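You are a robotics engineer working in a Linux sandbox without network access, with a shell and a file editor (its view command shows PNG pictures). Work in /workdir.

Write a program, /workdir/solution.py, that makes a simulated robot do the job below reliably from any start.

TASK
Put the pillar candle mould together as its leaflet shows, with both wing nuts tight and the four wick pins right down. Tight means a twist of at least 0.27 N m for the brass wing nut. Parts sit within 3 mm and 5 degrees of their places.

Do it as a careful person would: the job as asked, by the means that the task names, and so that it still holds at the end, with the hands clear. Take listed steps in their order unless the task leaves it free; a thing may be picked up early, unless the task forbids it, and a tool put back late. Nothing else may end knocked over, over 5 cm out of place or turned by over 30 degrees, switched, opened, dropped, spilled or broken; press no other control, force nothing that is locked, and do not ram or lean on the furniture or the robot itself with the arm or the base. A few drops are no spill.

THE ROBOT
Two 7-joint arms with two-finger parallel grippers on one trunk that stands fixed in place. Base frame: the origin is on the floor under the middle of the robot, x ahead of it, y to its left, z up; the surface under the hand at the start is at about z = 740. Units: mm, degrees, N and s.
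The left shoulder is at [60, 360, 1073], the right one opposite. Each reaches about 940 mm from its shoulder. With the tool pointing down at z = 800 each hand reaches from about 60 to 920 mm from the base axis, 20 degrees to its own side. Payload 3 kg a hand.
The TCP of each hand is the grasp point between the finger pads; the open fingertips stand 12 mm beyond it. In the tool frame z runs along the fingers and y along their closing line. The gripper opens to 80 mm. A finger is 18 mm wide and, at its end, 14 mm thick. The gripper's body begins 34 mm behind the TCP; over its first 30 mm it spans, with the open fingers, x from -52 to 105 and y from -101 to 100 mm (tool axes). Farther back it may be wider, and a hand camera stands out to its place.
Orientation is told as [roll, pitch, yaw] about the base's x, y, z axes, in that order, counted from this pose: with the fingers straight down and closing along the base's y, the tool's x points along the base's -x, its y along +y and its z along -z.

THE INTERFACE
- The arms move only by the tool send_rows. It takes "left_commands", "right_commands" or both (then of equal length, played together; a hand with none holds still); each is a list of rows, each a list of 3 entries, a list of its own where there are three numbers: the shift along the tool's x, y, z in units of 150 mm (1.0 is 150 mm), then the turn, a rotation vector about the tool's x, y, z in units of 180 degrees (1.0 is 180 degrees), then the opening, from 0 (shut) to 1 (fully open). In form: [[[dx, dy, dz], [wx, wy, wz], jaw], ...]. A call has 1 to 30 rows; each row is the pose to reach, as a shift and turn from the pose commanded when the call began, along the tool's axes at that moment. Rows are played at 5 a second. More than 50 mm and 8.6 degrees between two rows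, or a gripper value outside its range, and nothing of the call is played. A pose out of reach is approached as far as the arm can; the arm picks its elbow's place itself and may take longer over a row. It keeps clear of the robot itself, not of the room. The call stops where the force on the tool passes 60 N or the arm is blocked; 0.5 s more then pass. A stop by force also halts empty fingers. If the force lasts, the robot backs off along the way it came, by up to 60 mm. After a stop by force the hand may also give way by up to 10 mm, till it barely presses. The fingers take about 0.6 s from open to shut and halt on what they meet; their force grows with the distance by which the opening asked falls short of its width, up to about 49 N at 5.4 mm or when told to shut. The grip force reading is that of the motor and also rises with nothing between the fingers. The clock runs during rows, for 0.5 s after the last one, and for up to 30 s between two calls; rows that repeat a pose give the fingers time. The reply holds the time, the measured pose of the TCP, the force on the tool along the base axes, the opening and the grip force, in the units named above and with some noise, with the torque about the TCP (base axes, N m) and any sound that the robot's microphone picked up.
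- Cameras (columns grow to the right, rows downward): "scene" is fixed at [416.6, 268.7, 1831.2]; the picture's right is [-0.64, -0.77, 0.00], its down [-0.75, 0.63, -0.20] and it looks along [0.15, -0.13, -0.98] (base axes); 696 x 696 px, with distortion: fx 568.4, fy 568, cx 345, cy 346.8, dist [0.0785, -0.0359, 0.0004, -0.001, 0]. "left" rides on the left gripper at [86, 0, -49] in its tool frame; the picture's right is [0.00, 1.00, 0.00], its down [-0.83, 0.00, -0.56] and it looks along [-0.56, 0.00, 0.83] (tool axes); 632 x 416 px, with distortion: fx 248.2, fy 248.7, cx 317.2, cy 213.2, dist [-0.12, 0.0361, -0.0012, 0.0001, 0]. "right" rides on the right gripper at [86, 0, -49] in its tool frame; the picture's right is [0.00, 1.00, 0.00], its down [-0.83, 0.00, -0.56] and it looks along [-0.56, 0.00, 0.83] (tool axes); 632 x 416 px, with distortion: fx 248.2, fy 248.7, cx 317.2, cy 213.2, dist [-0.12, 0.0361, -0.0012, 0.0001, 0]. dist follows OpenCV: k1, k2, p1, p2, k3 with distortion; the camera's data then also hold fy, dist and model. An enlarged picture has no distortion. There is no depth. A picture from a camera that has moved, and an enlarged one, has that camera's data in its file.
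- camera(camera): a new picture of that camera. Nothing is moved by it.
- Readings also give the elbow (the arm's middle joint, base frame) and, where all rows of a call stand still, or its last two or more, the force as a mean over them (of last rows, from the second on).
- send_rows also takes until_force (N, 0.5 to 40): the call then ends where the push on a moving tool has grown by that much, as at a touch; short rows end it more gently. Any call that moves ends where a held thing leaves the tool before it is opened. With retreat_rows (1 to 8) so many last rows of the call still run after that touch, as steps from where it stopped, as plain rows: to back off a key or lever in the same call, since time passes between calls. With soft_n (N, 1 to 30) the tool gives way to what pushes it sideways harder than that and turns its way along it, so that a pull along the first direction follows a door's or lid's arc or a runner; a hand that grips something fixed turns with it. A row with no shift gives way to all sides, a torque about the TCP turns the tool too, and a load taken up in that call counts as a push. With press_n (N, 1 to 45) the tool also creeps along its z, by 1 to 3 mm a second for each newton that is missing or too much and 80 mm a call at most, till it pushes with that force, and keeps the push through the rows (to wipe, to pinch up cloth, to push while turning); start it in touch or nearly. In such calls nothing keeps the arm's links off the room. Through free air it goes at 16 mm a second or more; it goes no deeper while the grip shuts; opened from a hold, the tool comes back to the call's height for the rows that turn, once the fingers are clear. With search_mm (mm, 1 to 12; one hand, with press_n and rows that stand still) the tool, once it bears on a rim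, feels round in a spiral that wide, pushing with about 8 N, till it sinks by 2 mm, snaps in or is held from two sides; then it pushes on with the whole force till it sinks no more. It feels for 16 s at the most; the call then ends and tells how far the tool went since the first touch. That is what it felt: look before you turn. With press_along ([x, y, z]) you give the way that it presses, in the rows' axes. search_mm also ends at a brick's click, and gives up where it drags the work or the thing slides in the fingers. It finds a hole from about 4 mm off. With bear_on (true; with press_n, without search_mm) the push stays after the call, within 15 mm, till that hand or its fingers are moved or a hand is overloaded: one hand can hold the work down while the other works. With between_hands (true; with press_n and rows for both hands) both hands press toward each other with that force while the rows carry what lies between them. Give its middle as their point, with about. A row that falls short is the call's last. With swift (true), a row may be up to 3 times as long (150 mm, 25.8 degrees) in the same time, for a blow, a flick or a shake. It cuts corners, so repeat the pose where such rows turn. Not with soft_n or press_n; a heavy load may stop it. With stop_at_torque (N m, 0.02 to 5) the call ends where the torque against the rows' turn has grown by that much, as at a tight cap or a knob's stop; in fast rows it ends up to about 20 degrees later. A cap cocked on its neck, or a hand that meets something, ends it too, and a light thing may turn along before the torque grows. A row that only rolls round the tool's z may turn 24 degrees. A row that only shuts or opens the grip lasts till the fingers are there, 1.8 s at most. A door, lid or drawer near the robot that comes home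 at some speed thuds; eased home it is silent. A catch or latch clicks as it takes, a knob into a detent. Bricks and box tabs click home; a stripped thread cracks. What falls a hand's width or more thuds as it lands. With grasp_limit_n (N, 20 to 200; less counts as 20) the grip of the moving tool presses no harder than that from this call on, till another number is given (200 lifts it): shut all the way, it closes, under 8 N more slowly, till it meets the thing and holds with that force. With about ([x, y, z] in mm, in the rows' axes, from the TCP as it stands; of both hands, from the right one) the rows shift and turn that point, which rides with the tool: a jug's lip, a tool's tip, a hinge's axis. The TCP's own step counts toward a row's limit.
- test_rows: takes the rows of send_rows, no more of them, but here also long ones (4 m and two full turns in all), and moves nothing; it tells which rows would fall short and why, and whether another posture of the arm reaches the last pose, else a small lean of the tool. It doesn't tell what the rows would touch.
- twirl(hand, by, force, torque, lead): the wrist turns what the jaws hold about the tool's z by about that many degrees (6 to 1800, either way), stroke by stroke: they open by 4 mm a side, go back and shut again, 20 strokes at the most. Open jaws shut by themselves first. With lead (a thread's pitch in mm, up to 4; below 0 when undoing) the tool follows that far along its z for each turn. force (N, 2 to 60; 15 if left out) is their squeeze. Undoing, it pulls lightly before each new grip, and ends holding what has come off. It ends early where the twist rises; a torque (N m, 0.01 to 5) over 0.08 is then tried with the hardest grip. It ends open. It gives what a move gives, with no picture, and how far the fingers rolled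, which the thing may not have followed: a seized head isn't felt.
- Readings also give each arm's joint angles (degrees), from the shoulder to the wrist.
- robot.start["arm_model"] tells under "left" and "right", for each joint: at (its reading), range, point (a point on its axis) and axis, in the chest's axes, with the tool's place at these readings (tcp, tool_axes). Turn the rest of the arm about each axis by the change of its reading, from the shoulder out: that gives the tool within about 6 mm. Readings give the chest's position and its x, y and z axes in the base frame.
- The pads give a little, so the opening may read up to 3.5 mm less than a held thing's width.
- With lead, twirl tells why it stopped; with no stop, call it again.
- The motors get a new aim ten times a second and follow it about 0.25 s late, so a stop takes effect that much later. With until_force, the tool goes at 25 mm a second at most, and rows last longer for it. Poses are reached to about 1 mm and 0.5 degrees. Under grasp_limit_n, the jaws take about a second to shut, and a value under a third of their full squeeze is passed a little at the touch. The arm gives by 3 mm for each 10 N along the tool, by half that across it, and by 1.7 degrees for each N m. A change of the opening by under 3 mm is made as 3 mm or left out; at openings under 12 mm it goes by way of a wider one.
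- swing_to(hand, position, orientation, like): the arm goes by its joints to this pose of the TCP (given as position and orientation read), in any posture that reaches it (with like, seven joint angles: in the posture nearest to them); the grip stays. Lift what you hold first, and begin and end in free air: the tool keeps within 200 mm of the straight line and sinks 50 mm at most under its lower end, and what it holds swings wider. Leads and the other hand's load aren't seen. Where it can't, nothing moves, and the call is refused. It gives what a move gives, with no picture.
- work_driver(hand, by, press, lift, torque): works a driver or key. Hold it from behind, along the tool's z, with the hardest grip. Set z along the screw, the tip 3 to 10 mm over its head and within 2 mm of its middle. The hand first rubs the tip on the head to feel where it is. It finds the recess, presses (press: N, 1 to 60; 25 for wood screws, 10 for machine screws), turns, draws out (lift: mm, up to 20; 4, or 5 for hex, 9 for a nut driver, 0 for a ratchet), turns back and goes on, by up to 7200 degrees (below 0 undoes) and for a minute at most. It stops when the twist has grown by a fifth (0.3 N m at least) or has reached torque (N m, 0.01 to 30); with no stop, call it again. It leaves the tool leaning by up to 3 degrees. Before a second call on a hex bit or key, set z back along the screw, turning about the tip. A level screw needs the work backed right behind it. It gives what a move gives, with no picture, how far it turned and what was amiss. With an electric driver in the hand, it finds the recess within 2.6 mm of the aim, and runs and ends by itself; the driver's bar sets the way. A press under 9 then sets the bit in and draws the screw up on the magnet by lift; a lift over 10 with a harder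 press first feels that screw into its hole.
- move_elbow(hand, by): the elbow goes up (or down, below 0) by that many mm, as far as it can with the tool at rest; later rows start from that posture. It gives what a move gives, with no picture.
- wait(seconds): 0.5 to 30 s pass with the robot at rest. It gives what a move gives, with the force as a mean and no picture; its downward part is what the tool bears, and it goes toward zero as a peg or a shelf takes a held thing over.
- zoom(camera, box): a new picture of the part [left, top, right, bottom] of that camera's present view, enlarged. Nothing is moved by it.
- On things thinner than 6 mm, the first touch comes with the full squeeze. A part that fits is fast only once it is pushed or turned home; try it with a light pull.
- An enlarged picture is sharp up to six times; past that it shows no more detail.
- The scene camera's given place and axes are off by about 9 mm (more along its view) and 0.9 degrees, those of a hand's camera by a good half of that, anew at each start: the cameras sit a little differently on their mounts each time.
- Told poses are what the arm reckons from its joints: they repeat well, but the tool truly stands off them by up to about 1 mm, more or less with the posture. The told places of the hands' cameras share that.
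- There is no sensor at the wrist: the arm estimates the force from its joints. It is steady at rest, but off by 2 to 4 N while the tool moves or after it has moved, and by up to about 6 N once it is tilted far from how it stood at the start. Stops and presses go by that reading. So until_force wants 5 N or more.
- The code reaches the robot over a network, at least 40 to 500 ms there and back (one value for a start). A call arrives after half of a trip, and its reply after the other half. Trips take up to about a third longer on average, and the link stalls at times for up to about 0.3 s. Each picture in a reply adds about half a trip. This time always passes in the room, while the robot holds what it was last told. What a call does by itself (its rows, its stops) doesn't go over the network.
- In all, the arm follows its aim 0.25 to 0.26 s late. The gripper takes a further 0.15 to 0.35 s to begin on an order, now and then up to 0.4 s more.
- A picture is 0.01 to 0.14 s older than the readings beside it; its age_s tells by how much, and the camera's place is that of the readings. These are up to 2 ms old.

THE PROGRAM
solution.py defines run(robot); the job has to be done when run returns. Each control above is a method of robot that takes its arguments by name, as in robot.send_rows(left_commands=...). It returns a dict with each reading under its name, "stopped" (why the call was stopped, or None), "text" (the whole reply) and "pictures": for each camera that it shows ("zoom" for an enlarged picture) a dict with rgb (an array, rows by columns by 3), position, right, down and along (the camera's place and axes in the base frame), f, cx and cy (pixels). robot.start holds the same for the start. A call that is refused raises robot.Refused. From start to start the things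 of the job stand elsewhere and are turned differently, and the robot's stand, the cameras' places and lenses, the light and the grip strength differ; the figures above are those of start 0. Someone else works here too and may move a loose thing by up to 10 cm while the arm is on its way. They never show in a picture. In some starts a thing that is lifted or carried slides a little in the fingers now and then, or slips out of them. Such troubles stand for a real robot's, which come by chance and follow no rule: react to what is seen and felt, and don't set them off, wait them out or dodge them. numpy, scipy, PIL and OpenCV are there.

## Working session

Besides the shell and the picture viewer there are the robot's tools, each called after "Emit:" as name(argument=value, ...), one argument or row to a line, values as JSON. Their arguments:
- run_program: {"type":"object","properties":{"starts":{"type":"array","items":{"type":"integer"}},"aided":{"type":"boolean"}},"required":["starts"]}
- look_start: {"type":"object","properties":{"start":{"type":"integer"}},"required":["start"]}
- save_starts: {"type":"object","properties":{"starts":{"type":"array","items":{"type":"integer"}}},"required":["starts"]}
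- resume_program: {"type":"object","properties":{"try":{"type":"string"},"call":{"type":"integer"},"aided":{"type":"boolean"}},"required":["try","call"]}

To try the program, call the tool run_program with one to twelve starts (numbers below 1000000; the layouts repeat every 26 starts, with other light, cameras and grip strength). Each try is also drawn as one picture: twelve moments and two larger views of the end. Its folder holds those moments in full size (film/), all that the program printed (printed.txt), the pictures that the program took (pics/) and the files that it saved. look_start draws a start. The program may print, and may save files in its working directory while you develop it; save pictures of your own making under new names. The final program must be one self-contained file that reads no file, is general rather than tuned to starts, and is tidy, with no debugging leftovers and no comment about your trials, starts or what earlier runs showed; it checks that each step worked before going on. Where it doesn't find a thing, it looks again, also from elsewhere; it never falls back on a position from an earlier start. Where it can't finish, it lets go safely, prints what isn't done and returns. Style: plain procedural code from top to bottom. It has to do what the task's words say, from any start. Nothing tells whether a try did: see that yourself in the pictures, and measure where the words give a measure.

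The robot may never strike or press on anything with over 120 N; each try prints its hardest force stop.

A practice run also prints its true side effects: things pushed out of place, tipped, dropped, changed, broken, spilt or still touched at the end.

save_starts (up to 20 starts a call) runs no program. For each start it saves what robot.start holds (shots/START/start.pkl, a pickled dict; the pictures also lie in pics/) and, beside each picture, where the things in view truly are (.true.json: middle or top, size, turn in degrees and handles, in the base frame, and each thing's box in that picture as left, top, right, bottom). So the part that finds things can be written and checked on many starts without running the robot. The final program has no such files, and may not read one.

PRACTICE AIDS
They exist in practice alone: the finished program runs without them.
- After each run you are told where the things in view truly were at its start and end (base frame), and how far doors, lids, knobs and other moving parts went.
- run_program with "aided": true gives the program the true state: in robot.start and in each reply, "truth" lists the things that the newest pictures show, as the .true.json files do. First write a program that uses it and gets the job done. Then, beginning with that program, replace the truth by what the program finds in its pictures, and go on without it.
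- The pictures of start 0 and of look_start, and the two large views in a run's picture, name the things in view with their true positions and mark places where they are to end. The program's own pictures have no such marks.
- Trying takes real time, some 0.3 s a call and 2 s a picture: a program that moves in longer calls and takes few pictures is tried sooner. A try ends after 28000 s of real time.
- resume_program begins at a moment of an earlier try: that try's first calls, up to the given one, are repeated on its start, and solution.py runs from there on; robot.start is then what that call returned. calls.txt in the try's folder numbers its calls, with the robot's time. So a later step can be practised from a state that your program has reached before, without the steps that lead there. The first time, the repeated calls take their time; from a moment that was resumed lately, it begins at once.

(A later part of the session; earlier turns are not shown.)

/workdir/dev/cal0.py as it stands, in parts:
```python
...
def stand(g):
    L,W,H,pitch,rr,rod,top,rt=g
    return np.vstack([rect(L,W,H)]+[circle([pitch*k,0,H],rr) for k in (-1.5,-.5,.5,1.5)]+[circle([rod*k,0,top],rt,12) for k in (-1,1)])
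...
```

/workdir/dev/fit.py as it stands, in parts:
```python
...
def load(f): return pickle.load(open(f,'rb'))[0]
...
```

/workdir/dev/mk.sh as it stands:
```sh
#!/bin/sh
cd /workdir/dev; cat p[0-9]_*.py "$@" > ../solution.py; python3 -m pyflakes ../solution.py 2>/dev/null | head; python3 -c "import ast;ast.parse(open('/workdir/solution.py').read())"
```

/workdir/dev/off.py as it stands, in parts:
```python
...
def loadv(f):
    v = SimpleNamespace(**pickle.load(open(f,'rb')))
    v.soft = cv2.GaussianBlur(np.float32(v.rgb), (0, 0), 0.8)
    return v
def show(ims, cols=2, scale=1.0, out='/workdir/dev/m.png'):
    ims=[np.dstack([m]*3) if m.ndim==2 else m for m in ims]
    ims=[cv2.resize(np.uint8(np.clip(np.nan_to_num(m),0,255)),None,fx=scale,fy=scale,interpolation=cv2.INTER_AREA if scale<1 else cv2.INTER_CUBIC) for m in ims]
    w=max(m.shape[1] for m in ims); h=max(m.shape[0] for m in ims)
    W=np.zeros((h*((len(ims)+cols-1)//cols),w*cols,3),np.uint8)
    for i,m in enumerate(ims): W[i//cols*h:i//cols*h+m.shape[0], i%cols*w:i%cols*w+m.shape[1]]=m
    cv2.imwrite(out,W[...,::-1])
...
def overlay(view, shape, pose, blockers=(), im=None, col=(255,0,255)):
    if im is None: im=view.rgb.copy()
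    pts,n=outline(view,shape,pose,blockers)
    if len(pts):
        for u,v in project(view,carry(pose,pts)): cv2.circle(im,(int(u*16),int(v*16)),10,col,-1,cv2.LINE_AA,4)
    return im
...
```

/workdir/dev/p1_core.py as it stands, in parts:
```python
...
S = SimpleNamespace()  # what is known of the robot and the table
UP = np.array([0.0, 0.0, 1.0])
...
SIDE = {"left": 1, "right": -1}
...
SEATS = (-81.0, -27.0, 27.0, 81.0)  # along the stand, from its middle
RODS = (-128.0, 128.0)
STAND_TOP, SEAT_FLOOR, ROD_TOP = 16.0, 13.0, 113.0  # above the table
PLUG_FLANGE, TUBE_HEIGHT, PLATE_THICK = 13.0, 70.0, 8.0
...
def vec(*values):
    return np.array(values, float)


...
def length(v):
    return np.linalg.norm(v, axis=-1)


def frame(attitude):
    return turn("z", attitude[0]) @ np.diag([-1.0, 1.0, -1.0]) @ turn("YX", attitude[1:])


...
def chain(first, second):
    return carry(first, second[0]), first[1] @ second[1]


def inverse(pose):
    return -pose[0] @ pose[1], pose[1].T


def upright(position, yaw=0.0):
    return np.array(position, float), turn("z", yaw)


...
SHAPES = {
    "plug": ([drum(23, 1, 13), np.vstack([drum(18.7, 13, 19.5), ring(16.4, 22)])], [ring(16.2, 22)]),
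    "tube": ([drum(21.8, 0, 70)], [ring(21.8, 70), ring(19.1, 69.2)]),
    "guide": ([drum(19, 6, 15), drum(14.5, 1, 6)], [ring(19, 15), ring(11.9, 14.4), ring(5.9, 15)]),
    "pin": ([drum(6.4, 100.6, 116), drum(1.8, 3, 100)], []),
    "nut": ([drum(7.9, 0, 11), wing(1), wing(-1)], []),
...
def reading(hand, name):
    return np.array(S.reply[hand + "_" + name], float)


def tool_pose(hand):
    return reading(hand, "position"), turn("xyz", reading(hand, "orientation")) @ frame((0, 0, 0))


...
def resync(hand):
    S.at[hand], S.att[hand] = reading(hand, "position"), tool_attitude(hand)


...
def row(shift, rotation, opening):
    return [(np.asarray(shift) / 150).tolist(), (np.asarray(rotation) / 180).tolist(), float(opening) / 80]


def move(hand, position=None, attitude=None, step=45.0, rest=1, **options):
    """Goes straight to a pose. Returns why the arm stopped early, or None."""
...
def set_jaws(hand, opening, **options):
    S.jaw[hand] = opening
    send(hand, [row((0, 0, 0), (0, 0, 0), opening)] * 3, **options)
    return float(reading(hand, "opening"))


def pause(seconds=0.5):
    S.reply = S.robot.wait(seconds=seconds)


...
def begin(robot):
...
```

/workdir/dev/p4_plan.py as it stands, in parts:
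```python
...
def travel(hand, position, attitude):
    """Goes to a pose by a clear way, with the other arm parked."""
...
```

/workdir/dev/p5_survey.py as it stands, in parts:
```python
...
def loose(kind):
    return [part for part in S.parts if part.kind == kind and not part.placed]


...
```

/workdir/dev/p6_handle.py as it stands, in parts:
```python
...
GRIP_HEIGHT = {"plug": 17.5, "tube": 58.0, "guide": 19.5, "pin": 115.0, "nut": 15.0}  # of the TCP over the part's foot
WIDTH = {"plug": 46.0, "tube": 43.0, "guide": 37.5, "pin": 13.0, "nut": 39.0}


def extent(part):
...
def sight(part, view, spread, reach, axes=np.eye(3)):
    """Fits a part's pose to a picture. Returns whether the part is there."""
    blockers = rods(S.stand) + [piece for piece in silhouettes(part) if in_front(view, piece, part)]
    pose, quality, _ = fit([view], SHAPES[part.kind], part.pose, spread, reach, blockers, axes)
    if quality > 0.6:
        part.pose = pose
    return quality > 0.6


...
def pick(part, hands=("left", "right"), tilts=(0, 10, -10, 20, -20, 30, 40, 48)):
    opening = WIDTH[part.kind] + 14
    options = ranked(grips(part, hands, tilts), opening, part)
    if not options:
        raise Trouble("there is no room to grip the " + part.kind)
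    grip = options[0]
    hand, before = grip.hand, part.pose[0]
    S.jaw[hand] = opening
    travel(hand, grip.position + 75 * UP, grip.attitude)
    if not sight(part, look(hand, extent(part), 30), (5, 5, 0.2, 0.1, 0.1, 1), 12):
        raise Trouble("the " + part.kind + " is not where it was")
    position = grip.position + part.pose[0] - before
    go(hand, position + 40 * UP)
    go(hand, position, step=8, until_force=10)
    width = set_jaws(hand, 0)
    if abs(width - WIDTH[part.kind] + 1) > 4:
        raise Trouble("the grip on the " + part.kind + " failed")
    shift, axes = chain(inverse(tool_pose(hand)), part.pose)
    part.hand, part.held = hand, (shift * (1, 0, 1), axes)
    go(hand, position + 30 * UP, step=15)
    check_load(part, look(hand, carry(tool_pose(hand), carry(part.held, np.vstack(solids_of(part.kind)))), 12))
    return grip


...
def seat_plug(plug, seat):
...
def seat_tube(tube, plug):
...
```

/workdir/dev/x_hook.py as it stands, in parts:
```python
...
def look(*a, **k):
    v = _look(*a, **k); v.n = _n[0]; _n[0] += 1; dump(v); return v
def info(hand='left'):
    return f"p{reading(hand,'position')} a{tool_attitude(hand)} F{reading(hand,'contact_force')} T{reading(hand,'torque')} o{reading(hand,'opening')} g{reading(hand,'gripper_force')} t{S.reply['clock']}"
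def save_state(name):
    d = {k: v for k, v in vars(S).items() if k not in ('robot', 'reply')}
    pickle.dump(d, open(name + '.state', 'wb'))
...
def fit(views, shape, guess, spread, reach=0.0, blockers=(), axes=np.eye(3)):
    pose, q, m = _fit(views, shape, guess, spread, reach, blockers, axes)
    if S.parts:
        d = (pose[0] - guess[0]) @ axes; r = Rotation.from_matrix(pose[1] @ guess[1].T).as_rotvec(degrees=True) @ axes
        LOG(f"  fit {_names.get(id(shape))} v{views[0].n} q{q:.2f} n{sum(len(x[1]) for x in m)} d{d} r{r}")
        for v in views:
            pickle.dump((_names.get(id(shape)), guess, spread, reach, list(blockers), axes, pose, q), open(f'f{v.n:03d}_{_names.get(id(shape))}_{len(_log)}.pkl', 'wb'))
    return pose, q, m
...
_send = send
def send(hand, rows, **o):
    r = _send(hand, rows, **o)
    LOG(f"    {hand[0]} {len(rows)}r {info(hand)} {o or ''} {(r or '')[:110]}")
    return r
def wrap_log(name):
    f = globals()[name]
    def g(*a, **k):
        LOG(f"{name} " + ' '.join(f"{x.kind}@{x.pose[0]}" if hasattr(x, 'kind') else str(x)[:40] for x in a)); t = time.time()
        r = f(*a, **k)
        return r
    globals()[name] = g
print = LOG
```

```bash
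cd /workdir/runs/010_start0; ls | head -30 | tr '\n' ' '; tail -32 log.txt | cut -c1-250; wc -l ../../solution.py
```

```text
calls.txt f013_plug_46.pkl film film.png log.txt pics printed.txt solution.py survey.state v000.pkl v001.pkl v002.pkl v003.pkl v004.pkl v005.pkl v006.pkl v007.pkl v008.pkl v009.pkl v010.pkl v011.pkl v012.pkl v013.pkl     l 2r p[690.  264.  886.2] a[-0.2  0.1 -0.2] F[-0.8  0.4  0.6] T[ 0.04 -0.2  -0.1 ] o0.0 g37.0 t46.0  
    l 11r p[690.7 263.4 865.3] a[-0.2  0.1 -0.2] F[-0.7 -0.2  1.9] T[ 0.14 -0.19 -0.18] o0.0 g37.4 t48.1 {'until_force': 7} stopped in row 7 (left hand): the force on the tool changed by as much as was asked; the commanded pose now li
    l 3r p[690.4 263.1 915.4] a[-0.2 -0.  -0.2] F[-0.8 -1.   0. ] T[ 0.26 -0.27 -0.23] o0.0 g37.5 t49.4  
740.3 [669.96 137.   740.3 ] {'left': array([-0.75, -0.43, -8.81,  0.13,  0.02,  0.36]), 'right': array([0., 0., 0., 0., 0., 0.])}
plate [803.   89.  752.3]
plug [761.99 389.06 740.3 ]
plug [839.4  417.35 740.3 ]
plug [700.25 508.8  740.3 ]
plug [678.44 356.75 740.3 ]
tube [398.07 386.67 740.3 ]
tube [508.79 323.83 740.3 ]
tube [612.28 506.56 740.3 ]
tube [906.96 492.82 740.3 ]
nut [496.13 239.27 740.3 ]
nut [495.18 185.87 740.3 ]
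guide [462.04  66.37 740.3 ]
guide [ 836.04 -108.32  740.3 ]
guide [586.82 221.79 740.3 ]
guide [552.01 118.96 740.3 ]
pin [666.16 -81.67 745.3 ]
pin [ 547.04 -136.13  745.3 ]
pin [ 583.37 -119.35  745.3 ]
pin [621.79 -98.19 745.3 ]
seat_plug plug@[678.44 356.75 740.3 ] -81.0
pick plug@[678.44 356.75 740.3 ]
    l 5r p[678.  357.2 915. ] a[-25.1  -0.4   0. ] F[-0.4 -1.4  0.7] T[ 0.09 -0.41 -0.08] o60.2 g0.1 t55.0  
    l 2r p[678.1 356.7 914.5] a[-25.2   0.1  -0.1] F[-1.  -1.3  0.6] T[ 0.07 -0.33 -0.07] o60.2 g0.1 t56.1  
    l 3r p[678.4 357.  832.8] a[-25.2   0.1  -0.1] F[ 0.   0.2 -0.3] T[ 0.16 -0.06 -0.11] o60.2 g0.1 t57.4  
  fit plug v13 q0.89 n152 d[1.41 1.91 0.08] r[ 0.02  0.04 -0.07]
    l 2r p[679.2 358.6 797.8] a[-25.2  -0.    0.2] F[-0.2 -1.2  0.3] T[ 0.17 -0.1  -0.1 ] o60.2 g0.1 t59.0  
    l 6r p[679.6 358.  757.7] a[-25.3   0.    0.2] F[-0.6 -1.9  1.1] T[ 0.16 -0.34 -0.24] o60.2 g0.1 t61.5 {'until_force': 10} 
    l 3r p[679.7 358.  758. ] a[-25.2   0.    0.2] F[-0.5 -1.9  1.1] T[ 0.2  -0.32 -0.24] o33.2 g48.6 t63.3  
950 ../../solution.py
```

```bash
cd /workdir/runs/010_start0; ls film; cd /workdir/dev; cat > t5.py <<'E'
exec(open('off.py').read())
import sys
from PIL import Image
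v=loadv('/workdir/runs/010_start0/v013.pkl'); f=pickle.load(open('/workdir/runs/010_start0/f013_plug_46.pkl','rb'))
im=overlay(v,SHAPES['plug'],f[6])
a=np.array(Image.open('/workdir/runs/010_start0/film.png').convert('RGB'))[600:,640:]
show([im,v.rgb,a],2,1.3)
E
python3 t5.py
```

```text
00_0s.png
01_6s.png
02_12s.png
03_20s.png
04_27s.png
05_33s.png
06_33s.png
07_38s.png
08_45s.png
09_55s.png
10_62s.png
11_63s.png
```

View /workdir/dev/m.png

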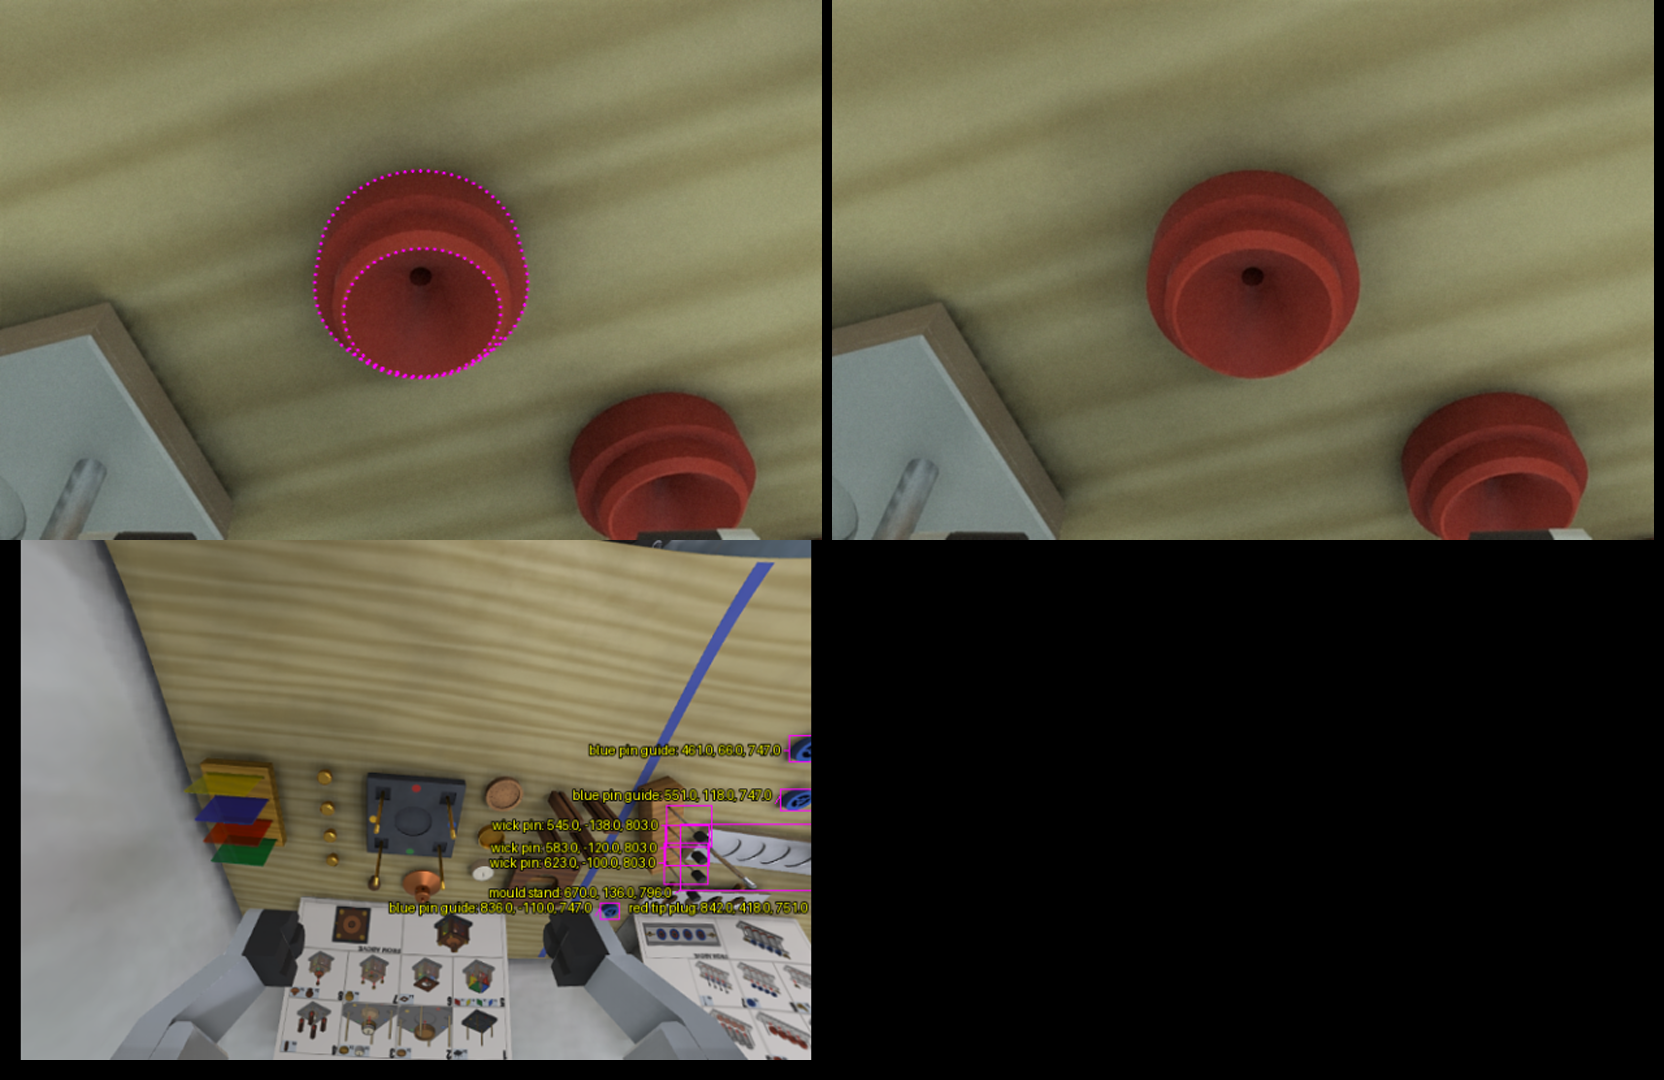

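```bash
cd /workdir/dev; tail -3 ../runs/010_start0/calls.txt; cat >> x_hook.py <<'E'
def load_state(robot, f):
    begin(robot) if 'pictures' in robot.start and 'left' in robot.start['pictures'] and 'right' in robot.start['pictures'] else None
    for k, v in pickle.load(open('/workdir/runs/' + f + '.state', 'rb')).items(): setattr(S, k, v)
    S.robot, S.reply = robot, robot.start
    if 'left_position' not in S.reply: pause()
    for h in SIDE: resync(h); S.jaw[h] = float(reading(h, 'opening'))
E
cat > x_run.py <<'E'


def run(robot):
    load_state(robot, '010_start0/survey')
    look('left')
    for o in (50, 46, 43, 40, 37, 30):
        set_jaws('left', o); pause(); print(o, info())
        look('left')
    set_jaws('left', 60)
    set_jaws('left', 0, grasp_limit_n=20); pause(1); print(info()); look('left')
    print(S.reply['text'])
E
./mk.sh x_hook.py x_run.py
```

```text
38 59.0 s send_rows
39 61.5 s send_rows
40 63.3 s send_rows
```

Emit:
resume_program(
  try="010_start0",
  call=39,
)

```text
start 0: the program ran to its end; ended at 88 s after 23 calls; force stops 0; side effects: pm plug2 is still touched; picture: runs/011_start0/film.png
truly, at the start (base frame, mm): mould stand middle [670.0, 136.0, 796.0], turned -99.0 degrees; red tip plug middle [702.0, 510.0, 751.0], turned -131.0 degrees; mould tube middle [612.0, 506.0, 775.0], turned 60.0 degrees; blue pin guide middle [836.0, -110.0, 747.0], turned 60.0 degrees; wick pin middle [545.0, -138.0, 803.0], turned -65.0 degrees; red tip plug middle [764.0, 389.0, 751.0], turned 11.0 degrees; mould tube middle [509.0, 323.0, 775.0], turned 128.0 degrees; blue pin guide middle [551.0, 118.0, 747.0], turned 159.0 degrees; wick pin middle [583.0, -120.0, 803.0], turned -65.0 degrees; red tip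 plug middle [680.0, 358.0, 751.0], turned 70.0 degrees; mould tube middle [398.0, 386.0, 775.0], turned -179.0 degrees; blue pin guide middle [461.0, 66.0, 747.0], turned -54.0 degrees; wick pin middle [623.0, -100.0, 803.0], turned -65.0 degrees; red tip plug middle [842.0, 418.0, 751.0], turned -108.0 degrees; mould tube middle [907.0, 491.0, 775.0], turned 88.0 degrees; blue pin guide middle [586.0, 221.0, 747.0], turned 168.0 degrees
truly, at the end (base frame, mm): mould stand middle [670.0, 136.0, 796.0], turned -99.0 degrees; red tip plug middle [702.0, 510.0, 751.0], turned -131.0 degrees; mould tube middle [612.0, 506.0, 775.0], turned 60.0 degrees; blue pin guide middle [836.0, -110.0, 747.0], turned 60.0 degrees; wick pin middle [545.0, -138.0, 803.0], turned -65.0 degrees; red tip plug middle [764.0, 389.0, 751.0], turned 11.0 degrees; blue pin guide middle [551.0, 118.0, 747.0], turned 159.0 degrees; wick pin middle [583.0, -120.0, 803.0], turned -65.0 degrees; red tip plug middle [679.0, 357.0, 751.0], turned 71.0 degrees; blue pin guide middle [461.0, 66.0, 747.0], turned -54.0 degrees; wick pin middle [623.0, -100.0, 803.0], turned -65.0 degrees; red tip plug middle [842.0, 418.0, 751.0], turned -108.0 degrees; mould tube middle [907.0, 491.0, 775.0], turned 88.0 degrees; blue pin guide middle [586.0, 221.0, 747.0], turned 168.0 degrees; wick pin middle [665.0, -83.0, 803.0], turned -65.0 degrees; pouring plate middle [800.0, 87.0, 756.0], turned -94.0 degrees
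```

```bash
cd /workdir/runs/011_start0; grep -v '^    l' log.txt | cut -c1-200; cd /workdir/dev; cat > t5.py <<'E'
exec(open('off.py').read())
show([loadv(f'/workdir/runs/011_start0/v00{k}.pkl').rgb[180:,140:500] for k in (0,2,3,4,6,7)],3,1.7)
E
python3 t5.py
```

```text
50 p[679.7 358.  757.9] a[-25.2   0.    0.2] F[-0.6 -1.8  1.1] T[ 0.15 -0.33 -0.24] o50.2 g0.0 t64.7
46 p[679.7 358.  757.9] a[-25.3   0.    0.2] F[-0.6 -1.8  1.1] T[ 0.15 -0.34 -0.25] o46.2 g0.1 t68.0
43 p[679.7 358.  758. ] a[-25.2   0.    0.2] F[-0.5 -1.9  1.3] T[ 0.14 -0.33 -0.24] o42.9 g6.3 t71.0
40 p[680.2 357.9 758.5] a[-25.2  -0.    0.2] F[-0.3 -1.6  2.2] T[ 0.15 -0.23 -0.2 ] o41.3 g9.0 t74.1
37 p[680.  357.8 758.5] a[-25.2  -0.    0.3] F[-0.5 -1.8  1. ] T[ 0.15 -0.25 -0.19] o39.2 g16.1 t77.3
30 p[680.1 357.8 758.6] a[-25.3   0.    0.3] F[-0.6 -1.6  3.3] T[ 0.13 -0.23 -0.2 ] o34.6 g41.3 t80.7
p[679.7 357.4 757.8] a[-25.3   0.    0.4] F[-0.5 -2.2  0.8] T[ 0.27 -0.25 -0.25] o39.4 g16.6 t87.0
clock: 87.0
left_position: [679.7, 357.4, 757.8]
left_orientation: [-0.4, 0.0, -25.3]
left_contact_force: [-0.5, -2.2, 0.8]
left_mean force: [-0.49, -2.12, 0.81]
left_torque: [0.27, -0.25, -0.25]
left_opening: 39.4
left_gripper_force: 16.6
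left_joint angles: [7.8, 41.4, -7.4, 109.0, 10.4, 30.4, -32.0]
left_elbow: [329.1, 334.2, 1255.9]
right_position: [379.8, -519.8, 1100.0]
right_orientation: [0.0, 0.0, 0.0]
right_contact_force: [-0.8, -0.5, -1.2]
right_mean force: [-0.89, -0.49, -1.18]
right_torque: [-0.1, -0.18, 0.16]
right_opening: 79.9
right_gripper_force: 0.0
right_joint angles: [-6.1, -37.4, -17.8, 147.8, -11.5, 68.7, -16.2]
right_elbow: [-71.9, -371.0, 1372.0]
chest position: [0.1, 0.0, 1073.0]
chest axes: [[1.0, 0.0, 0.0], [0.0, 1.0, 0.0], [0.0, 0.0, 1.0]]
```

View /workdir/dev/m.png

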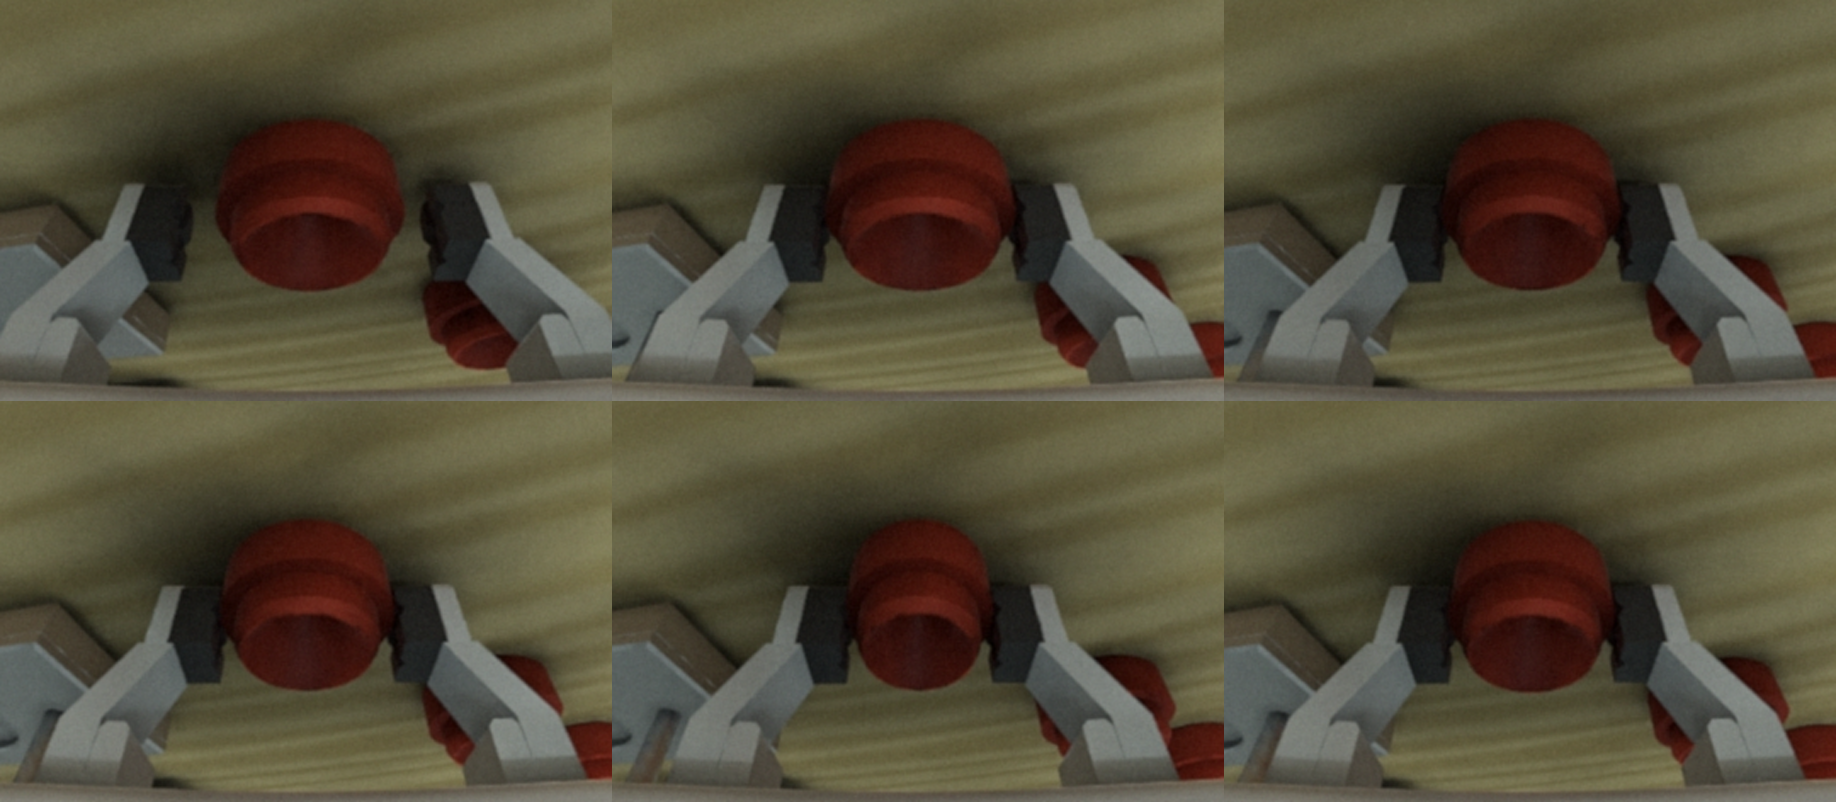

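```bash
cd /workdir/dev
python3 - <<'E'
s=open('p6_handle.py').read()
s=s.replace('''WIDTH = {"plug": 46.0, "tube": 43.0, "guide": 37.5, "pin": 13.0, "nut": 39.0}
''','''WIDTH = {"plug": 46.0, "tube": 43.0, "guide": 37.5, "pin": 13.0, "nut": 39.0}
SQUEEZE = {"plug": 7.0, "tube": 4.0, "guide": 5.0, "pin": 13.0, "nut": 39.0}  # how far under that width the jaws aim
''')
s=s.replace('''    pose, quality, _ = fit([view], SHAPES[part.kind], part.pose, spread, reach, blockers, axes)
''','''    shape = SHAPES[part.kind]
    if part.kind == "plug" and part.held is not None:  # the rubber squashes
        scale = (1, (reading(part.hand, "opening") + 1.5) / WIDTH["plug"], 1)
        shape = [[piece * scale for piece in pieces] for pieces in shape]
    pose, quality, _ = fit([view], shape, part.pose, spread, reach, blockers, axes)
''')
s=s.replace('''    width = set_jaws(hand, 0)
    if abs(width - WIDTH[part.kind] + 1) > 4:
''','''    width = set_jaws(hand, WIDTH[part.kind] - SQUEEZE[part.kind])
    if not -7 < width - WIDTH[part.kind] < 3 or reading(hand, "gripper_force") < 5:
''')
s=s.replace('''    shift, axes = chain(inverse(tool_pose(hand)), part.pose)
''','''    shift, axes = chain(inverse(tool_pose(hand)), upright(part.pose[0], grip.attitude[0]))
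''')
open('p6_handle.py','w').write(s)
E
cat > x_run.py <<'E'


for n in ('pick', 'relay', 'seat_plug', 'seat_tube'): wrap_log(n)
def run(robot):
    load_state(robot, '010_start0/survey')
    plugs = sorted(loose('plug'), key=lambda p: length(p.pose[0] - S.stand[0]))
    for p, seat in zip(plugs, SEATS):
        seat_plug(p, seat)
    save_state('plugs')
    for t, p in zip(sorted(loose('tube'), key=lambda p: length(p.pose[0] - S.stand[0])), plugs):
        seat_tube(t, p)
    travel('left', S.stand[0] + 300 * UP, (0, 0, 0)); look('left')
    save_state('tubes')
E
./mk.sh x_hook.py x_run.py; sed -n 30,36p ../runs/010_start0/calls.txt
```

```text
30 44.8 s send_rows
31 46.0 s send_rows
32 48.1 s send_rows
33 49.4 s send_rows
34 55.0 s send_rows
35 56.1 s send_rows
36 57.4 s send_rows
```

Emit:
resume_program(
  try="010_start0",
  call=33,
)

```text
start 0: the program crashed; ended at 61 s after 7 calls; force stops 0; side effects: pm plug2 is still touched; picture: runs/012_start0/film.png
truly, at the start (base frame, mm): mould stand middle [670.0, 136.0, 796.0], turned -99.0 degrees; red tip plug middle [702.0, 510.0, 751.0], turned -131.0 degrees; mould tube middle [612.0, 506.0, 775.0], turned 60.0 degrees; blue pin guide middle [836.0, -110.0, 747.0], turned 60.0 degrees; wick pin middle [545.0, -138.0, 803.0], turned -65.0 degrees; red tip plug middle [764.0, 389.0, 751.0], turned 11.0 degrees; mould tube middle [509.0, 323.0, 775.0], turned 128.0 degrees; blue pin guide middle [551.0, 118.0, 747.0], turned 159.0 degrees; wick pin middle [583.0, -120.0, 803.0], turned -65.0 degrees; red tip plug middle [680.0, 358.0, 751.0], turned 70.0 degrees; mould tube middle [398.0, 386.0, 775.0], turned -179.0 degrees; blue pin guide middle [461.0, 66.0, 747.0],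 turned -54.0 degrees; wick pin middle [623.0, -100.0, 803.0], turned -65.0 degrees; red tip plug middle [842.0, 418.0, 751.0], turned -108.0 degrees; mould tube middle [907.0, 491.0, 775.0], turned 88.0 degrees; blue pin guide middle [586.0, 221.0, 747.0], turned 168.0 degrees
truly, at the end (base frame, mm): mould stand middle [670.0, 136.0, 796.0], turned -99.0 degrees; red tip plug middle [702.0, 510.0, 751.0], turned -131.0 degrees; mould tube middle [612.0, 506.0, 775.0], turned 60.0 degrees; blue pin guide middle [836.0, -110.0, 747.0], turned 60.0 degrees; wick pin middle [545.0, -138.0, 803.0], turned -65.0 degrees; red tip plug middle [764.0, 389.0, 751.0], turned 11.0 degrees; mould tube middle [509.0, 323.0, 775.0], turned 128.0 degrees; blue pin guide middle [551.0, 118.0, 747.0], turned 159.0 degrees; wick pin middle [583.0, -120.0, 803.0], turned -65.0 degrees; red tip plug middle [680.0, 358.0, 751.0], turned 70.0 degrees; blue pin guide middle [461.0, 66.0, 747.0], turned -54.0 degrees; wick pin middle [623.0, -100.0, 803.0], turned -65.0 degrees; red tip plug middle [842.0, 418.0, 751.0], turned -108.0 degrees; mould tube middle [907.0, 491.0, 775.0], turned 88.0 degrees; blue pin guide middle [586.0, 221.0, 747.0], turned 168.0 degrees; wick pin middle [665.0, -83.0, 803.0], turned -65.0 degrees
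Traceback (most recent call last):
  File "solution.py", line 952, in run
    seat_plug(p, seat)
    ~~~~~~~~~^^^^^^^^^
  File "solution.py", line 935, in g
    r = f(*a, **k)
  File "solution.py", line 866, in seat_plug
    fetch(plug)
    ~~~~~^^^^^^
  File "solution.py", line 851, in fetch
    grip = pick(part)
  File "solution.py", line 935, in g
    r = f(*a, **k)
  File "solution.py", line 801, in pick
    raise Trouble("the grip on the " + part.kind + " failed")
<run_path>.Trouble: the grip on the plug failed
```

```bash
cd /workdir/runs/012_start0; tail -8 log.txt | cut -c1-200
```

```text
pick plug@[678.44 356.75 740.3 ]
    l 5r p[677.7 356.9 915.1] a[-25.3   0.1   0. ] F[-1.4 -1.2  0.7] T[ 0.2  -0.45 -0.28] o60.2 g0.1 t51.3  
    l 2r p[678.8 356.4 914.9] a[-25.2   0.    0. ] F[-1.6 -1.   0.9] T[ 0.26 -0.55 -0.15] o60.2 g0.1 t52.4  
    l 3r p[678.6 356.7 832.3] a[-25.2   0.    0. ] F[-0.9 -1.2  0.7] T[ 0.12 -0.35 -0.27] o60.2 g0.0 t53.8  
  fit plug v0 q0.92 n153 d[1.54 1.96 0.05] r[ 0.02  0.04 -0.02]
    l 2r p[680.  359.1 797.9] a[-25.2   0.    0. ] F[-1.5 -1.3  0.7] T[ 0.17 -0.22 -0.28] o60.2 g0.1 t55.3  
    l 7r p[680.8 358.7 758.1] a[-25.2   0.    0. ] F[ 0.8 -0.1  0.2] T[-0.07 -0.1  -0.24] o60.2 g0.2 t57.9 {'until_force': 10} 
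    l 3r p[681.  358.6 758.5] a[-25.2  -0.1   0.1] F[0.9 0.  2. ] T[-0.04 -0.09 -0.2 ] o39.4 g4.2 t60.5  
```

```bash
cd /workdir/dev; sed -i 's/SQUEEZE = {"plug": 7.0/SQUEEZE = {"plug": 10.0/; s/if not -7 < width - WIDTH/if not -9 < width - WIDTH/' p6_handle.py
python3 - <<'E'
s=open('x_hook.py').read()
s=s.replace("""{len(rows)}r {info(hand)}""","""{len(rows)}r e{reading(hand,'position')-S.at[hand]} {info(hand)}""")
open('x_hook.py','w').write(s)
E
./mk.sh x_hook.py x_run.py
```

```text
(no output)
```

Emit:
resume_program(
  try="010_start0",
  call=33,
)

```text
start 0: the program crashed; ended at 121 s after 48 calls; force stops 0; side effects: pm plug3 is still touched; picture: runs/013_start0/film.png
truly, at the start (base frame, mm): mould stand middle [670.0, 136.0, 796.0], turned -99.0 degrees; red tip plug middle [702.0, 510.0, 751.0], turned -131.0 degrees; mould tube middle [612.0, 506.0, 775.0], turned 60.0 degrees; blue pin guide middle [836.0, -110.0, 747.0], turned 60.0 degrees; wick pin middle [545.0, -138.0, 803.0], turned -65.0 degrees; red tip plug middle [764.0, 389.0, 751.0], turned 11.0 degrees; mould tube middle [509.0, 323.0, 775.0], turned 128.0 degrees; blue pin guide middle [551.0, 118.0, 747.0], turned 159.0 degrees; wick pin middle [583.0, -120.0, 803.0], turned -65.0 degrees; red tip plug middle [680.0, 358.0, 751.0], turned 70.0 degrees; mould tube middle [398.0, 386.0, 775.0], turned -179.0 degrees; blue pin guide middle [461.0, 66.0, 747.0], turned -54.0 degrees; wick pin middle [623.0, -100.0, 803.0], turned -65.0 degrees; red tip plug middle [842.0, 418.0, 751.0], turned -108.0 degrees; mould tube middle [907.0, 491.0, 775.0], turned 88.0 degrees; blue pin guide middle [586.0, 221.0, 747.0], turned 168.0 degrees
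truly, at the end (base frame, mm): mould stand middle [670.0, 136.0, 796.0], turned -99.0 degrees; red tip plug middle [702.0, 510.0, 751.0], turned -131.0 degrees; mould tube middle [612.0, 506.0, 775.0], turned 60.0 degrees; blue pin guide middle [836.0, -110.0, 747.0], turned 60.0 degrees; wick pin middle [545.0, -138.0, 803.0], turned -65.0 degrees; red tip plug middle [675.0, 162.0, 763.0], turned 21.0 degrees; mould tube middle [509.0, 323.0, 775.0], turned 128.0 degrees; blue pin guide middle [551.0, 118.0, 747.0], turned 159.0 degrees; wick pin middle [583.0, -120.0, 803.0], turned -65.0 degrees; red tip plug middle [683.0, 215.0, 763.0], turned -41.0 degrees; blue pin guide middle [461.0, 66.0, 747.0], turned -54.0 degrees; wick pin middle [623.0, -100.0, 803.0], turned -65.0 degrees; red tip plug middle [842.0, 418.0, 781.0], turned -107.0 degrees; mould tube middle [907.0, 491.0, 775.0], turned 88.0 degrees; blue pin guide middle [586.0, 221.0, 747.0], turned 168.0 degrees; wick pin middle [665.0, -83.0, 803.0], turned -65.0 degrees
Traceback (most recent call last):
  File "solution.py", line 952, in run
    seat_plug(p, seat)
    ~~~~~~~~~^^^^^^^^^
  File "solution.py", line 935, in g
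    r = f(*a, **k)
  File "solution.py", line 867, in seat_plug
    pose = best_yaw(plug, carry(S.stand, (seat, 0, SEAT_FLOOR)))
  File "solution.py", line 828, in best_yaw
    raise Trouble("there is no room to put the " + part.kind + " down")
<run_path>.Trouble: there is no room to put the plug down
```

```bash
cd /workdir/runs/013_start0; cat log.txt | cut -c1-170
```

```text
seat_plug plug@[678.44 356.75 740.3 ] -81.0
pick plug@[678.44 356.75 740.3 ]
    l 5r e[-0.44  0.65 -0.9 ] p[678.  357.4 914.5] a[-25.4  -0.3   0. ] F[-1.9 -1.7  0.9] T[ 0.31 -0.53 -0.25] o60.2 g0.1 t51.3  
    l 2r e[-0.24  0.25  0.1 ] p[678.2 357.  915.5] a[-25.3  -0.3   0. ] F[-2.2 -1.7  0.3] T[ 0.34 -0.6  -0.3 ] o60.2 g0.1 t52.4  
    l 3r e[ 0.56 -0.25 -0.3 ] p[679.  356.5 832.5] a[-25.3   0.1   0.1] F[-1.3 -0.8  0.3] T[ 0.01 -0.41 -0.31] o60.2 g0.0 t53.8  
  fit plug v0 q0.92 n155 d[1.55 2.04 0.05] r[0.02 0.04 0.  ]
    l 2r e[-0.68 -0.19 -0.15] p[679.3 358.6 797.7] a[-25.3   0.    0.1] F[-1.1 -1.1  0.9] T[ 0.13 -0.2  -0.23] o60.2 g0.1 t55.3  
    l 6r e[0.12 0.21 0.15] p[680.1 359.  758. ] a[-25.3   0.    0.1] F[ 1.  -0.3  0.6] T[ 0.01 -0.01 -0.1 ] o60.2 g0.2 t57.9 {'until_force': 10} 
    l 3r e[0.17 0.12 0.59] p[680.2 359.  758.5] a[-25.3   0.    0. ] F[ 0.3 -0.2  3.2] T[ 0.03 -0.08 -0.12] o38.1 g20.3 t60.4  
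    l 3r e[-0.38  0.41 -0.15] p[679.6 359.2 787.7] a[-25.3   0.1   0. ] F[-0.3 -1.4 -1.2] T[ 0.29 -0.37 -0.3 ] o38.1 g20.3 t61.8  
  fit None v1 q0.87 n148 d[ 0.57 -0.08 -1.16] r[-0.22  0.08  0.07]
    l 4r e[ 0.17 -0.56  0.22] p[680.  358.4 895.5] a[-25.2   0.1   0.1] F[-0.8 -0.1 -0.7] T[ 0.   -0.29 -0.24] o38.1 g19.6 t63.9  
    l 2r e[ 0.17 -0.36  0.22] p[680.  358.6 895.5] a[-25.3   0.    0.1] F[-0.7 -0.1 -0.6] T[ 0.   -0.28 -0.23] o38.1 g19.8 t65.0  
    l 15r e[ 0.6   0.6  -0.08] p[683.1 217.  895.2] a[-135.5   -0.3    0.3] F[-1.  -0.9  0.4] T[ 0.16 -0.27 -0.25] o38.1 g19.7 t68.8  
    l 2r e[ 0.2   0.4  -0.28] p[682.7 216.8 895. ] a[-136.    -0.3    0.3] F[-0.5 -1.   0.4] T[ 0.13 -0.18 -0.15] o38.1 g20.4 t70.0  
    l 3r e[ 0.3   0.2  -0.38] p[682.8 216.6 814.9] a[-136.     0.2    0.2] F[-1.6 -0.2  0.2] T[ 0.05 -0.38 -0.2 ] o38.1 g20.0 t71.3  
  fit None v2 q0.93 n94 d[-0.3  -0.16  0.38] r[-0.2   0.03  0.19]
  fit stand v2 q0.77 n138 d[-0.02 -0.75 -0.01] r[ 0.    0.   -0.17]
    l 2r e[ 0.21  0.13 -0.66] p[683.3 215.8 778. ] a[-136.1   -0.     0.5] F[-1.  -0.5  0.3] T[ 0.24 -0.2  -0.18] o38.1 g20.2 t72.8  
    l 5r e[ 0.51 -0.27  2.54] p[683.6 215.4 770.7] a[-136.1    0.1    0.4] F[-2.8 -0.6  5.9] T[ 0.13 -0.32 -0.08] o38.1 g19.8 t74.6  
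plug depth [ 0.51 -0.27  0.04] [-2.8 -0.6  5.9]
    l 3r e[0. 0. 0.] p[683.6 215.4 770.7] a[-136.1    0.1    0.4] F[-2.2 -1.2  1.1] T[ 0.11 -0.36 -0.01] o56.2 g0.0 t76.6  
    l 4r e[-0.6  0.2 -2.6] p[683.  215.6 828.1] a[-136.1    0.1    0.4] F[-1.4 -0.8 -0.9] T[ 0.25 -0.3  -0.03] o56.2 g0.1 t78.2  
  fit plug v3 q0.76 n160 d[ 0.52  0.04 -0.16] r[ 0.04 -0.03  0.1 ]
plug at [-81.12   0.51  12.84]
seat_plug plug@[761.99 389.06 740.3 ] -27.0
pick plug@[761.99 389.06 740.3 ]
    l 3r e[0.1 0.7 0.1] p[683.1 216.3 892.9] a[-136.    -0.     0.4] F[-1.7 -0.1 -0.1] T[-0.01 -0.36 -0.17] o60.2 g0.1 t80.0  
    l 6r e[-0.09  0.34  0.  ] p[761.9 389.4 892.8] a[-132.6   -0.1    0.1] F[-1.7 -1.9  0. ] T[ 0.34 -0.39 -0.14] o60.2 g0.1 t82.2  
    l 3r e[ 0.31 -0.56 -0.4 ] p[762.3 388.5 832.4] a[-132.6    0.     0.1] F[-0.9 -0.9  0.1] T[ 0.14 -0.36 -0.19] o60.2 g0.1 t83.5  
  fit plug v4 q0.94 n155 d[1.43 1.17 0.05] r[ 0.04 -0.03  0.03]
    l 2r e[-0.72  0.17  0.05] p[762.7 390.4 797.9] a[-132.6   -0.1    0.1] F[-2.1 -0.2  1.4] T[ 0.08 -0.51 -0.17] o60.2 g0.1 t85.1  
    l 7r e[0.48 0.47 0.45] p[763.9 390.7 758.3] a[-132.6    0.     0.1] F[-1.5 -1.9  1.3] T[ 0.31 -0.31 -0.01] o60.2 g0.0 t87.6 {'until_force': 10} 
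    l 3r e[0.19 0.18 0.47] p[763.8 390.6 758.5] a[-132.6    0.     0.1] F[-1.5 -2.   1.5] T[ 0.35 -0.34  0.  ] o37.5 g10.8 t89.7  
    l 3r e[-0.02 -0.43  0.05] p[763.4 389.8 787.9] a[-132.6    0.     0.1] F[-1.2 -1.  -1.7] T[ 0.35 -0.46 -0.23] o37.8 g14.8 t91.6  
  fit None v5 q0.88 n149 d[ 0.53 -0.17 -1.15] r[0.02 0.11 0.03]
    l 4r e[-0.11  0.34  0.41] p[763.3 390.4 895.7] a[-132.6    0.     0.1] F[-1.2  0.1 -1. ] T[ 0.11 -0.31 -0.27] o37.8 g14.8 t93.6  
    l 7r e[-0.4  -0.22  0.21] p[674.1 162.6 895.5] a[-123.    -0.1    0.1] F[-0.8 -0.7 -1.1] T[ 0.28 -0.31 -0.02] o37.8 g14.8 t95.9  
    l 3r e[-0.   -0.22 -0.39] p[674.5 162.6 814.9] a[-122.9   -0.1    0.1] F[-1.  -1.2  1. ] T[ 0.15 -0.42 -0.3 ] o37.8 g15.1 t97.3  
  fit None v6 q0.94 n93 d[-0.38 -0.03  0.4 ] r[-0.19 -0.   -0.16]
  fit stand v6 q0.85 n94 d[0.01 0.38 0.  ] r[ 0.   -0.    0.01]
    l 2r e[ 0.71 -0.66 -0.1 ] p[675.5 162.8 778.6] a[-122.5   -0.1    0.2] F[-0.4 -0.7  0.1] T[ 0.18 -0.34 -0.14] o37.8 g14.8 t99.0  
    l 5r e[ 0.91 -0.06  3.4 ] p[675.7 163.4 771.6] a[-122.5    0.     0. ] F[-1.1 -0.6  8.3] T[ 0.1  -0.32 -0.33] o37.8 g15.0 t100.8  
plug depth [ 0.91 -0.06  0.9 ] [-1.1 -0.6  8.3]
    l 3r e[ 0.   0.  -0.1] p[675.7 163.4 771.5] a[-122.5    0.     0. ] F[-0.5 -0.6  2.4] T[ 0.07 -0.36 -0.33] o55.9 g0.0 t102.9  
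    l 4r e[-0.9  0.  -3.6] p[674.8 163.4 828. ] a[-122.5    0.     0. ] F[-0.4 -1.1 -0.1] T[ 0.08 -0.42 -0.09] o55.9 g0.0 t104.4  
  fit plug v7 q0.85 n162 d[ 0.61 -0.37  0.05] r[ 0.03 -0.02  0.02]
plug at [-26.73   0.66  13.05]
seat_plug plug@[839.4  417.35 740.3 ] 27.0
pick plug@[839.4  417.35 740.3 ]
    l 3r e[0.1 0.2 0.1] p[674.9 163.6 892.9] a[-122.5    0.     0. ] F[-1.  -0.5  0. ] T[ 0.12 -0.43 -0.37] o59.9 g0.1 t106.2  
    l 8r e[ 1.58 -0.7  -1.  ] p[829.5 415.8 891.8] a[-91.   -0.1   0.2] F[-1.8 -1.3  0.7] T[ 0.09 -0.44 -0.28] o59.9 g0.1 t109.3  
    l 2r e[1.1  0.25 0.  ] p[840.5 417.6 892.8] a[-91.   -0.1   0.2] F[-2.3 -2.1  1.3] T[ 0.35 -0.48 -0.23] o59.9 g0.0 t111.2  
    l 3r e[-0.1   0.45 -0.5 ] p[839.3 417.8 832.3] a[-91.   -0.1   0.2] F[-1.1 -1.3  0.5] T[ 0.27 -0.32 -0.22] o59.9 g0.1 t112.6  
  fit plug v8 q0.90 n157 d[2.56 1.23 0.02] r[ 0.05  0.02 -0.03]
    l 2r e[-0.17  0.12  0.18] p[841.8 418.7 798. ] a[-91.   -0.1   0.2] F[ 0.2 -0.6  0.7] T[ 0.22 -0.14 -0.27] o59.9 g0.1 t114.3  
    l 7r e[ 0.03  0.22 -0.42] p[842.  418.8 757.4] a[-91.   -0.1   0.2] F[-0.1 -0.8  1.2] T[ 0.36 -0.29 -0.12] o59.9 g0.0 t116.9 {'until_force': 10} 
    l 3r e[ 0.02  0.13 -0.15] p[842.  418.8 757.5] a[-91.   -0.1   0.2] F[-0.2 -0.8  1.3] T[ 0.36 -0.3  -0.11] o38.1 g19.1 t119.4  
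    l 4r e[-0.37  0.12  0.18] p[841.6 418.7 788. ] a[-91.   -0.1   0.2] F[-0.5 -1.9 -1.6] T[ 0.3  -0.22 -0.14] o37.8 g19.0 t120.9  
  fit None v9 q0.92 n146 d[ 0.61 -0.11 -1.2 ] r[0.08 0.26 0.05]
```

```bash
cd /workdir/dev; sed -i 's/^STAND_TOP, SEAT_FLOOR, ROD_TOP = 16.0, 13.0/STAND_TOP, SEAT_FLOOR, ROD_TOP = 16.0, 12.0/' p1_core.py
cp x_run.py x_run_plugs.py
cat > x_run.py <<'E'


def run(robot):
    load_state(robot, '010_start0/survey')
    rng = np.random.default_rng(1)
    def raw(d, n=1, rest=1):
        A = frame(S.att['left'])
        rows = [row(np.array(d) * k / n @ A, (0, 0, 0), 40) for k in range(1, n + 1)]
        _send('left', rows + rows[-1:] * rest); S.at['left'] = S.at['left'] + d
        return reading('left', 'position')
    for mode in ('none', 'gain1', 'gain.6', 'still1', 'dither'):
        E = []
        for t in range(6):
            P = vec(660, 60 + 30 * t, 900) + rng.uniform(-5, 5, 3)
            move('left', P + 40 * UP, (-100 + 20 * t, 0, 0))
            e = [raw(P + 12 * UP - S.at['left']) - (P + 12 * UP)]
            z = 12
            for k in range(3):
                g = {'none': 0, 'gain1': 1, 'gain.6': .6, 'still1': 1, 'dither': 1}[mode]
                dz = 0 if mode == 'still1' else -4
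                z += dz
                d = -g * e[-1] * (1, 1, 0) + dz * UP
                if mode == 'dither':
                    A = frame(S.att['left'])
                    rows = [row((d + r * vec(np.cos(a), np.sin(a), 0)) @ A, (0, 0, 0), 40) for r, a in ((2, 0), (2, 2.1), (1.5, 4.2), (1, 0), (.7, 2.1), (.4, 4.2), (0, 0), (0, 0))]
                    _send('left', rows); S.at['left'] = S.at['left'] + d; p = reading('left', 'position')
                else: p = raw(d)
                e.append(p - (P + z * UP))
            E.append(e)
            if t < 2: print(mode, np.array(e)[:, :2].ravel())
        print(mode, 'rms lateral', np.sqrt((np.array(E)[:, :, :2] ** 2).sum(2).mean(0)))
E
./mk.sh x_hook.py x_run.py
```

```text
(no output)
```

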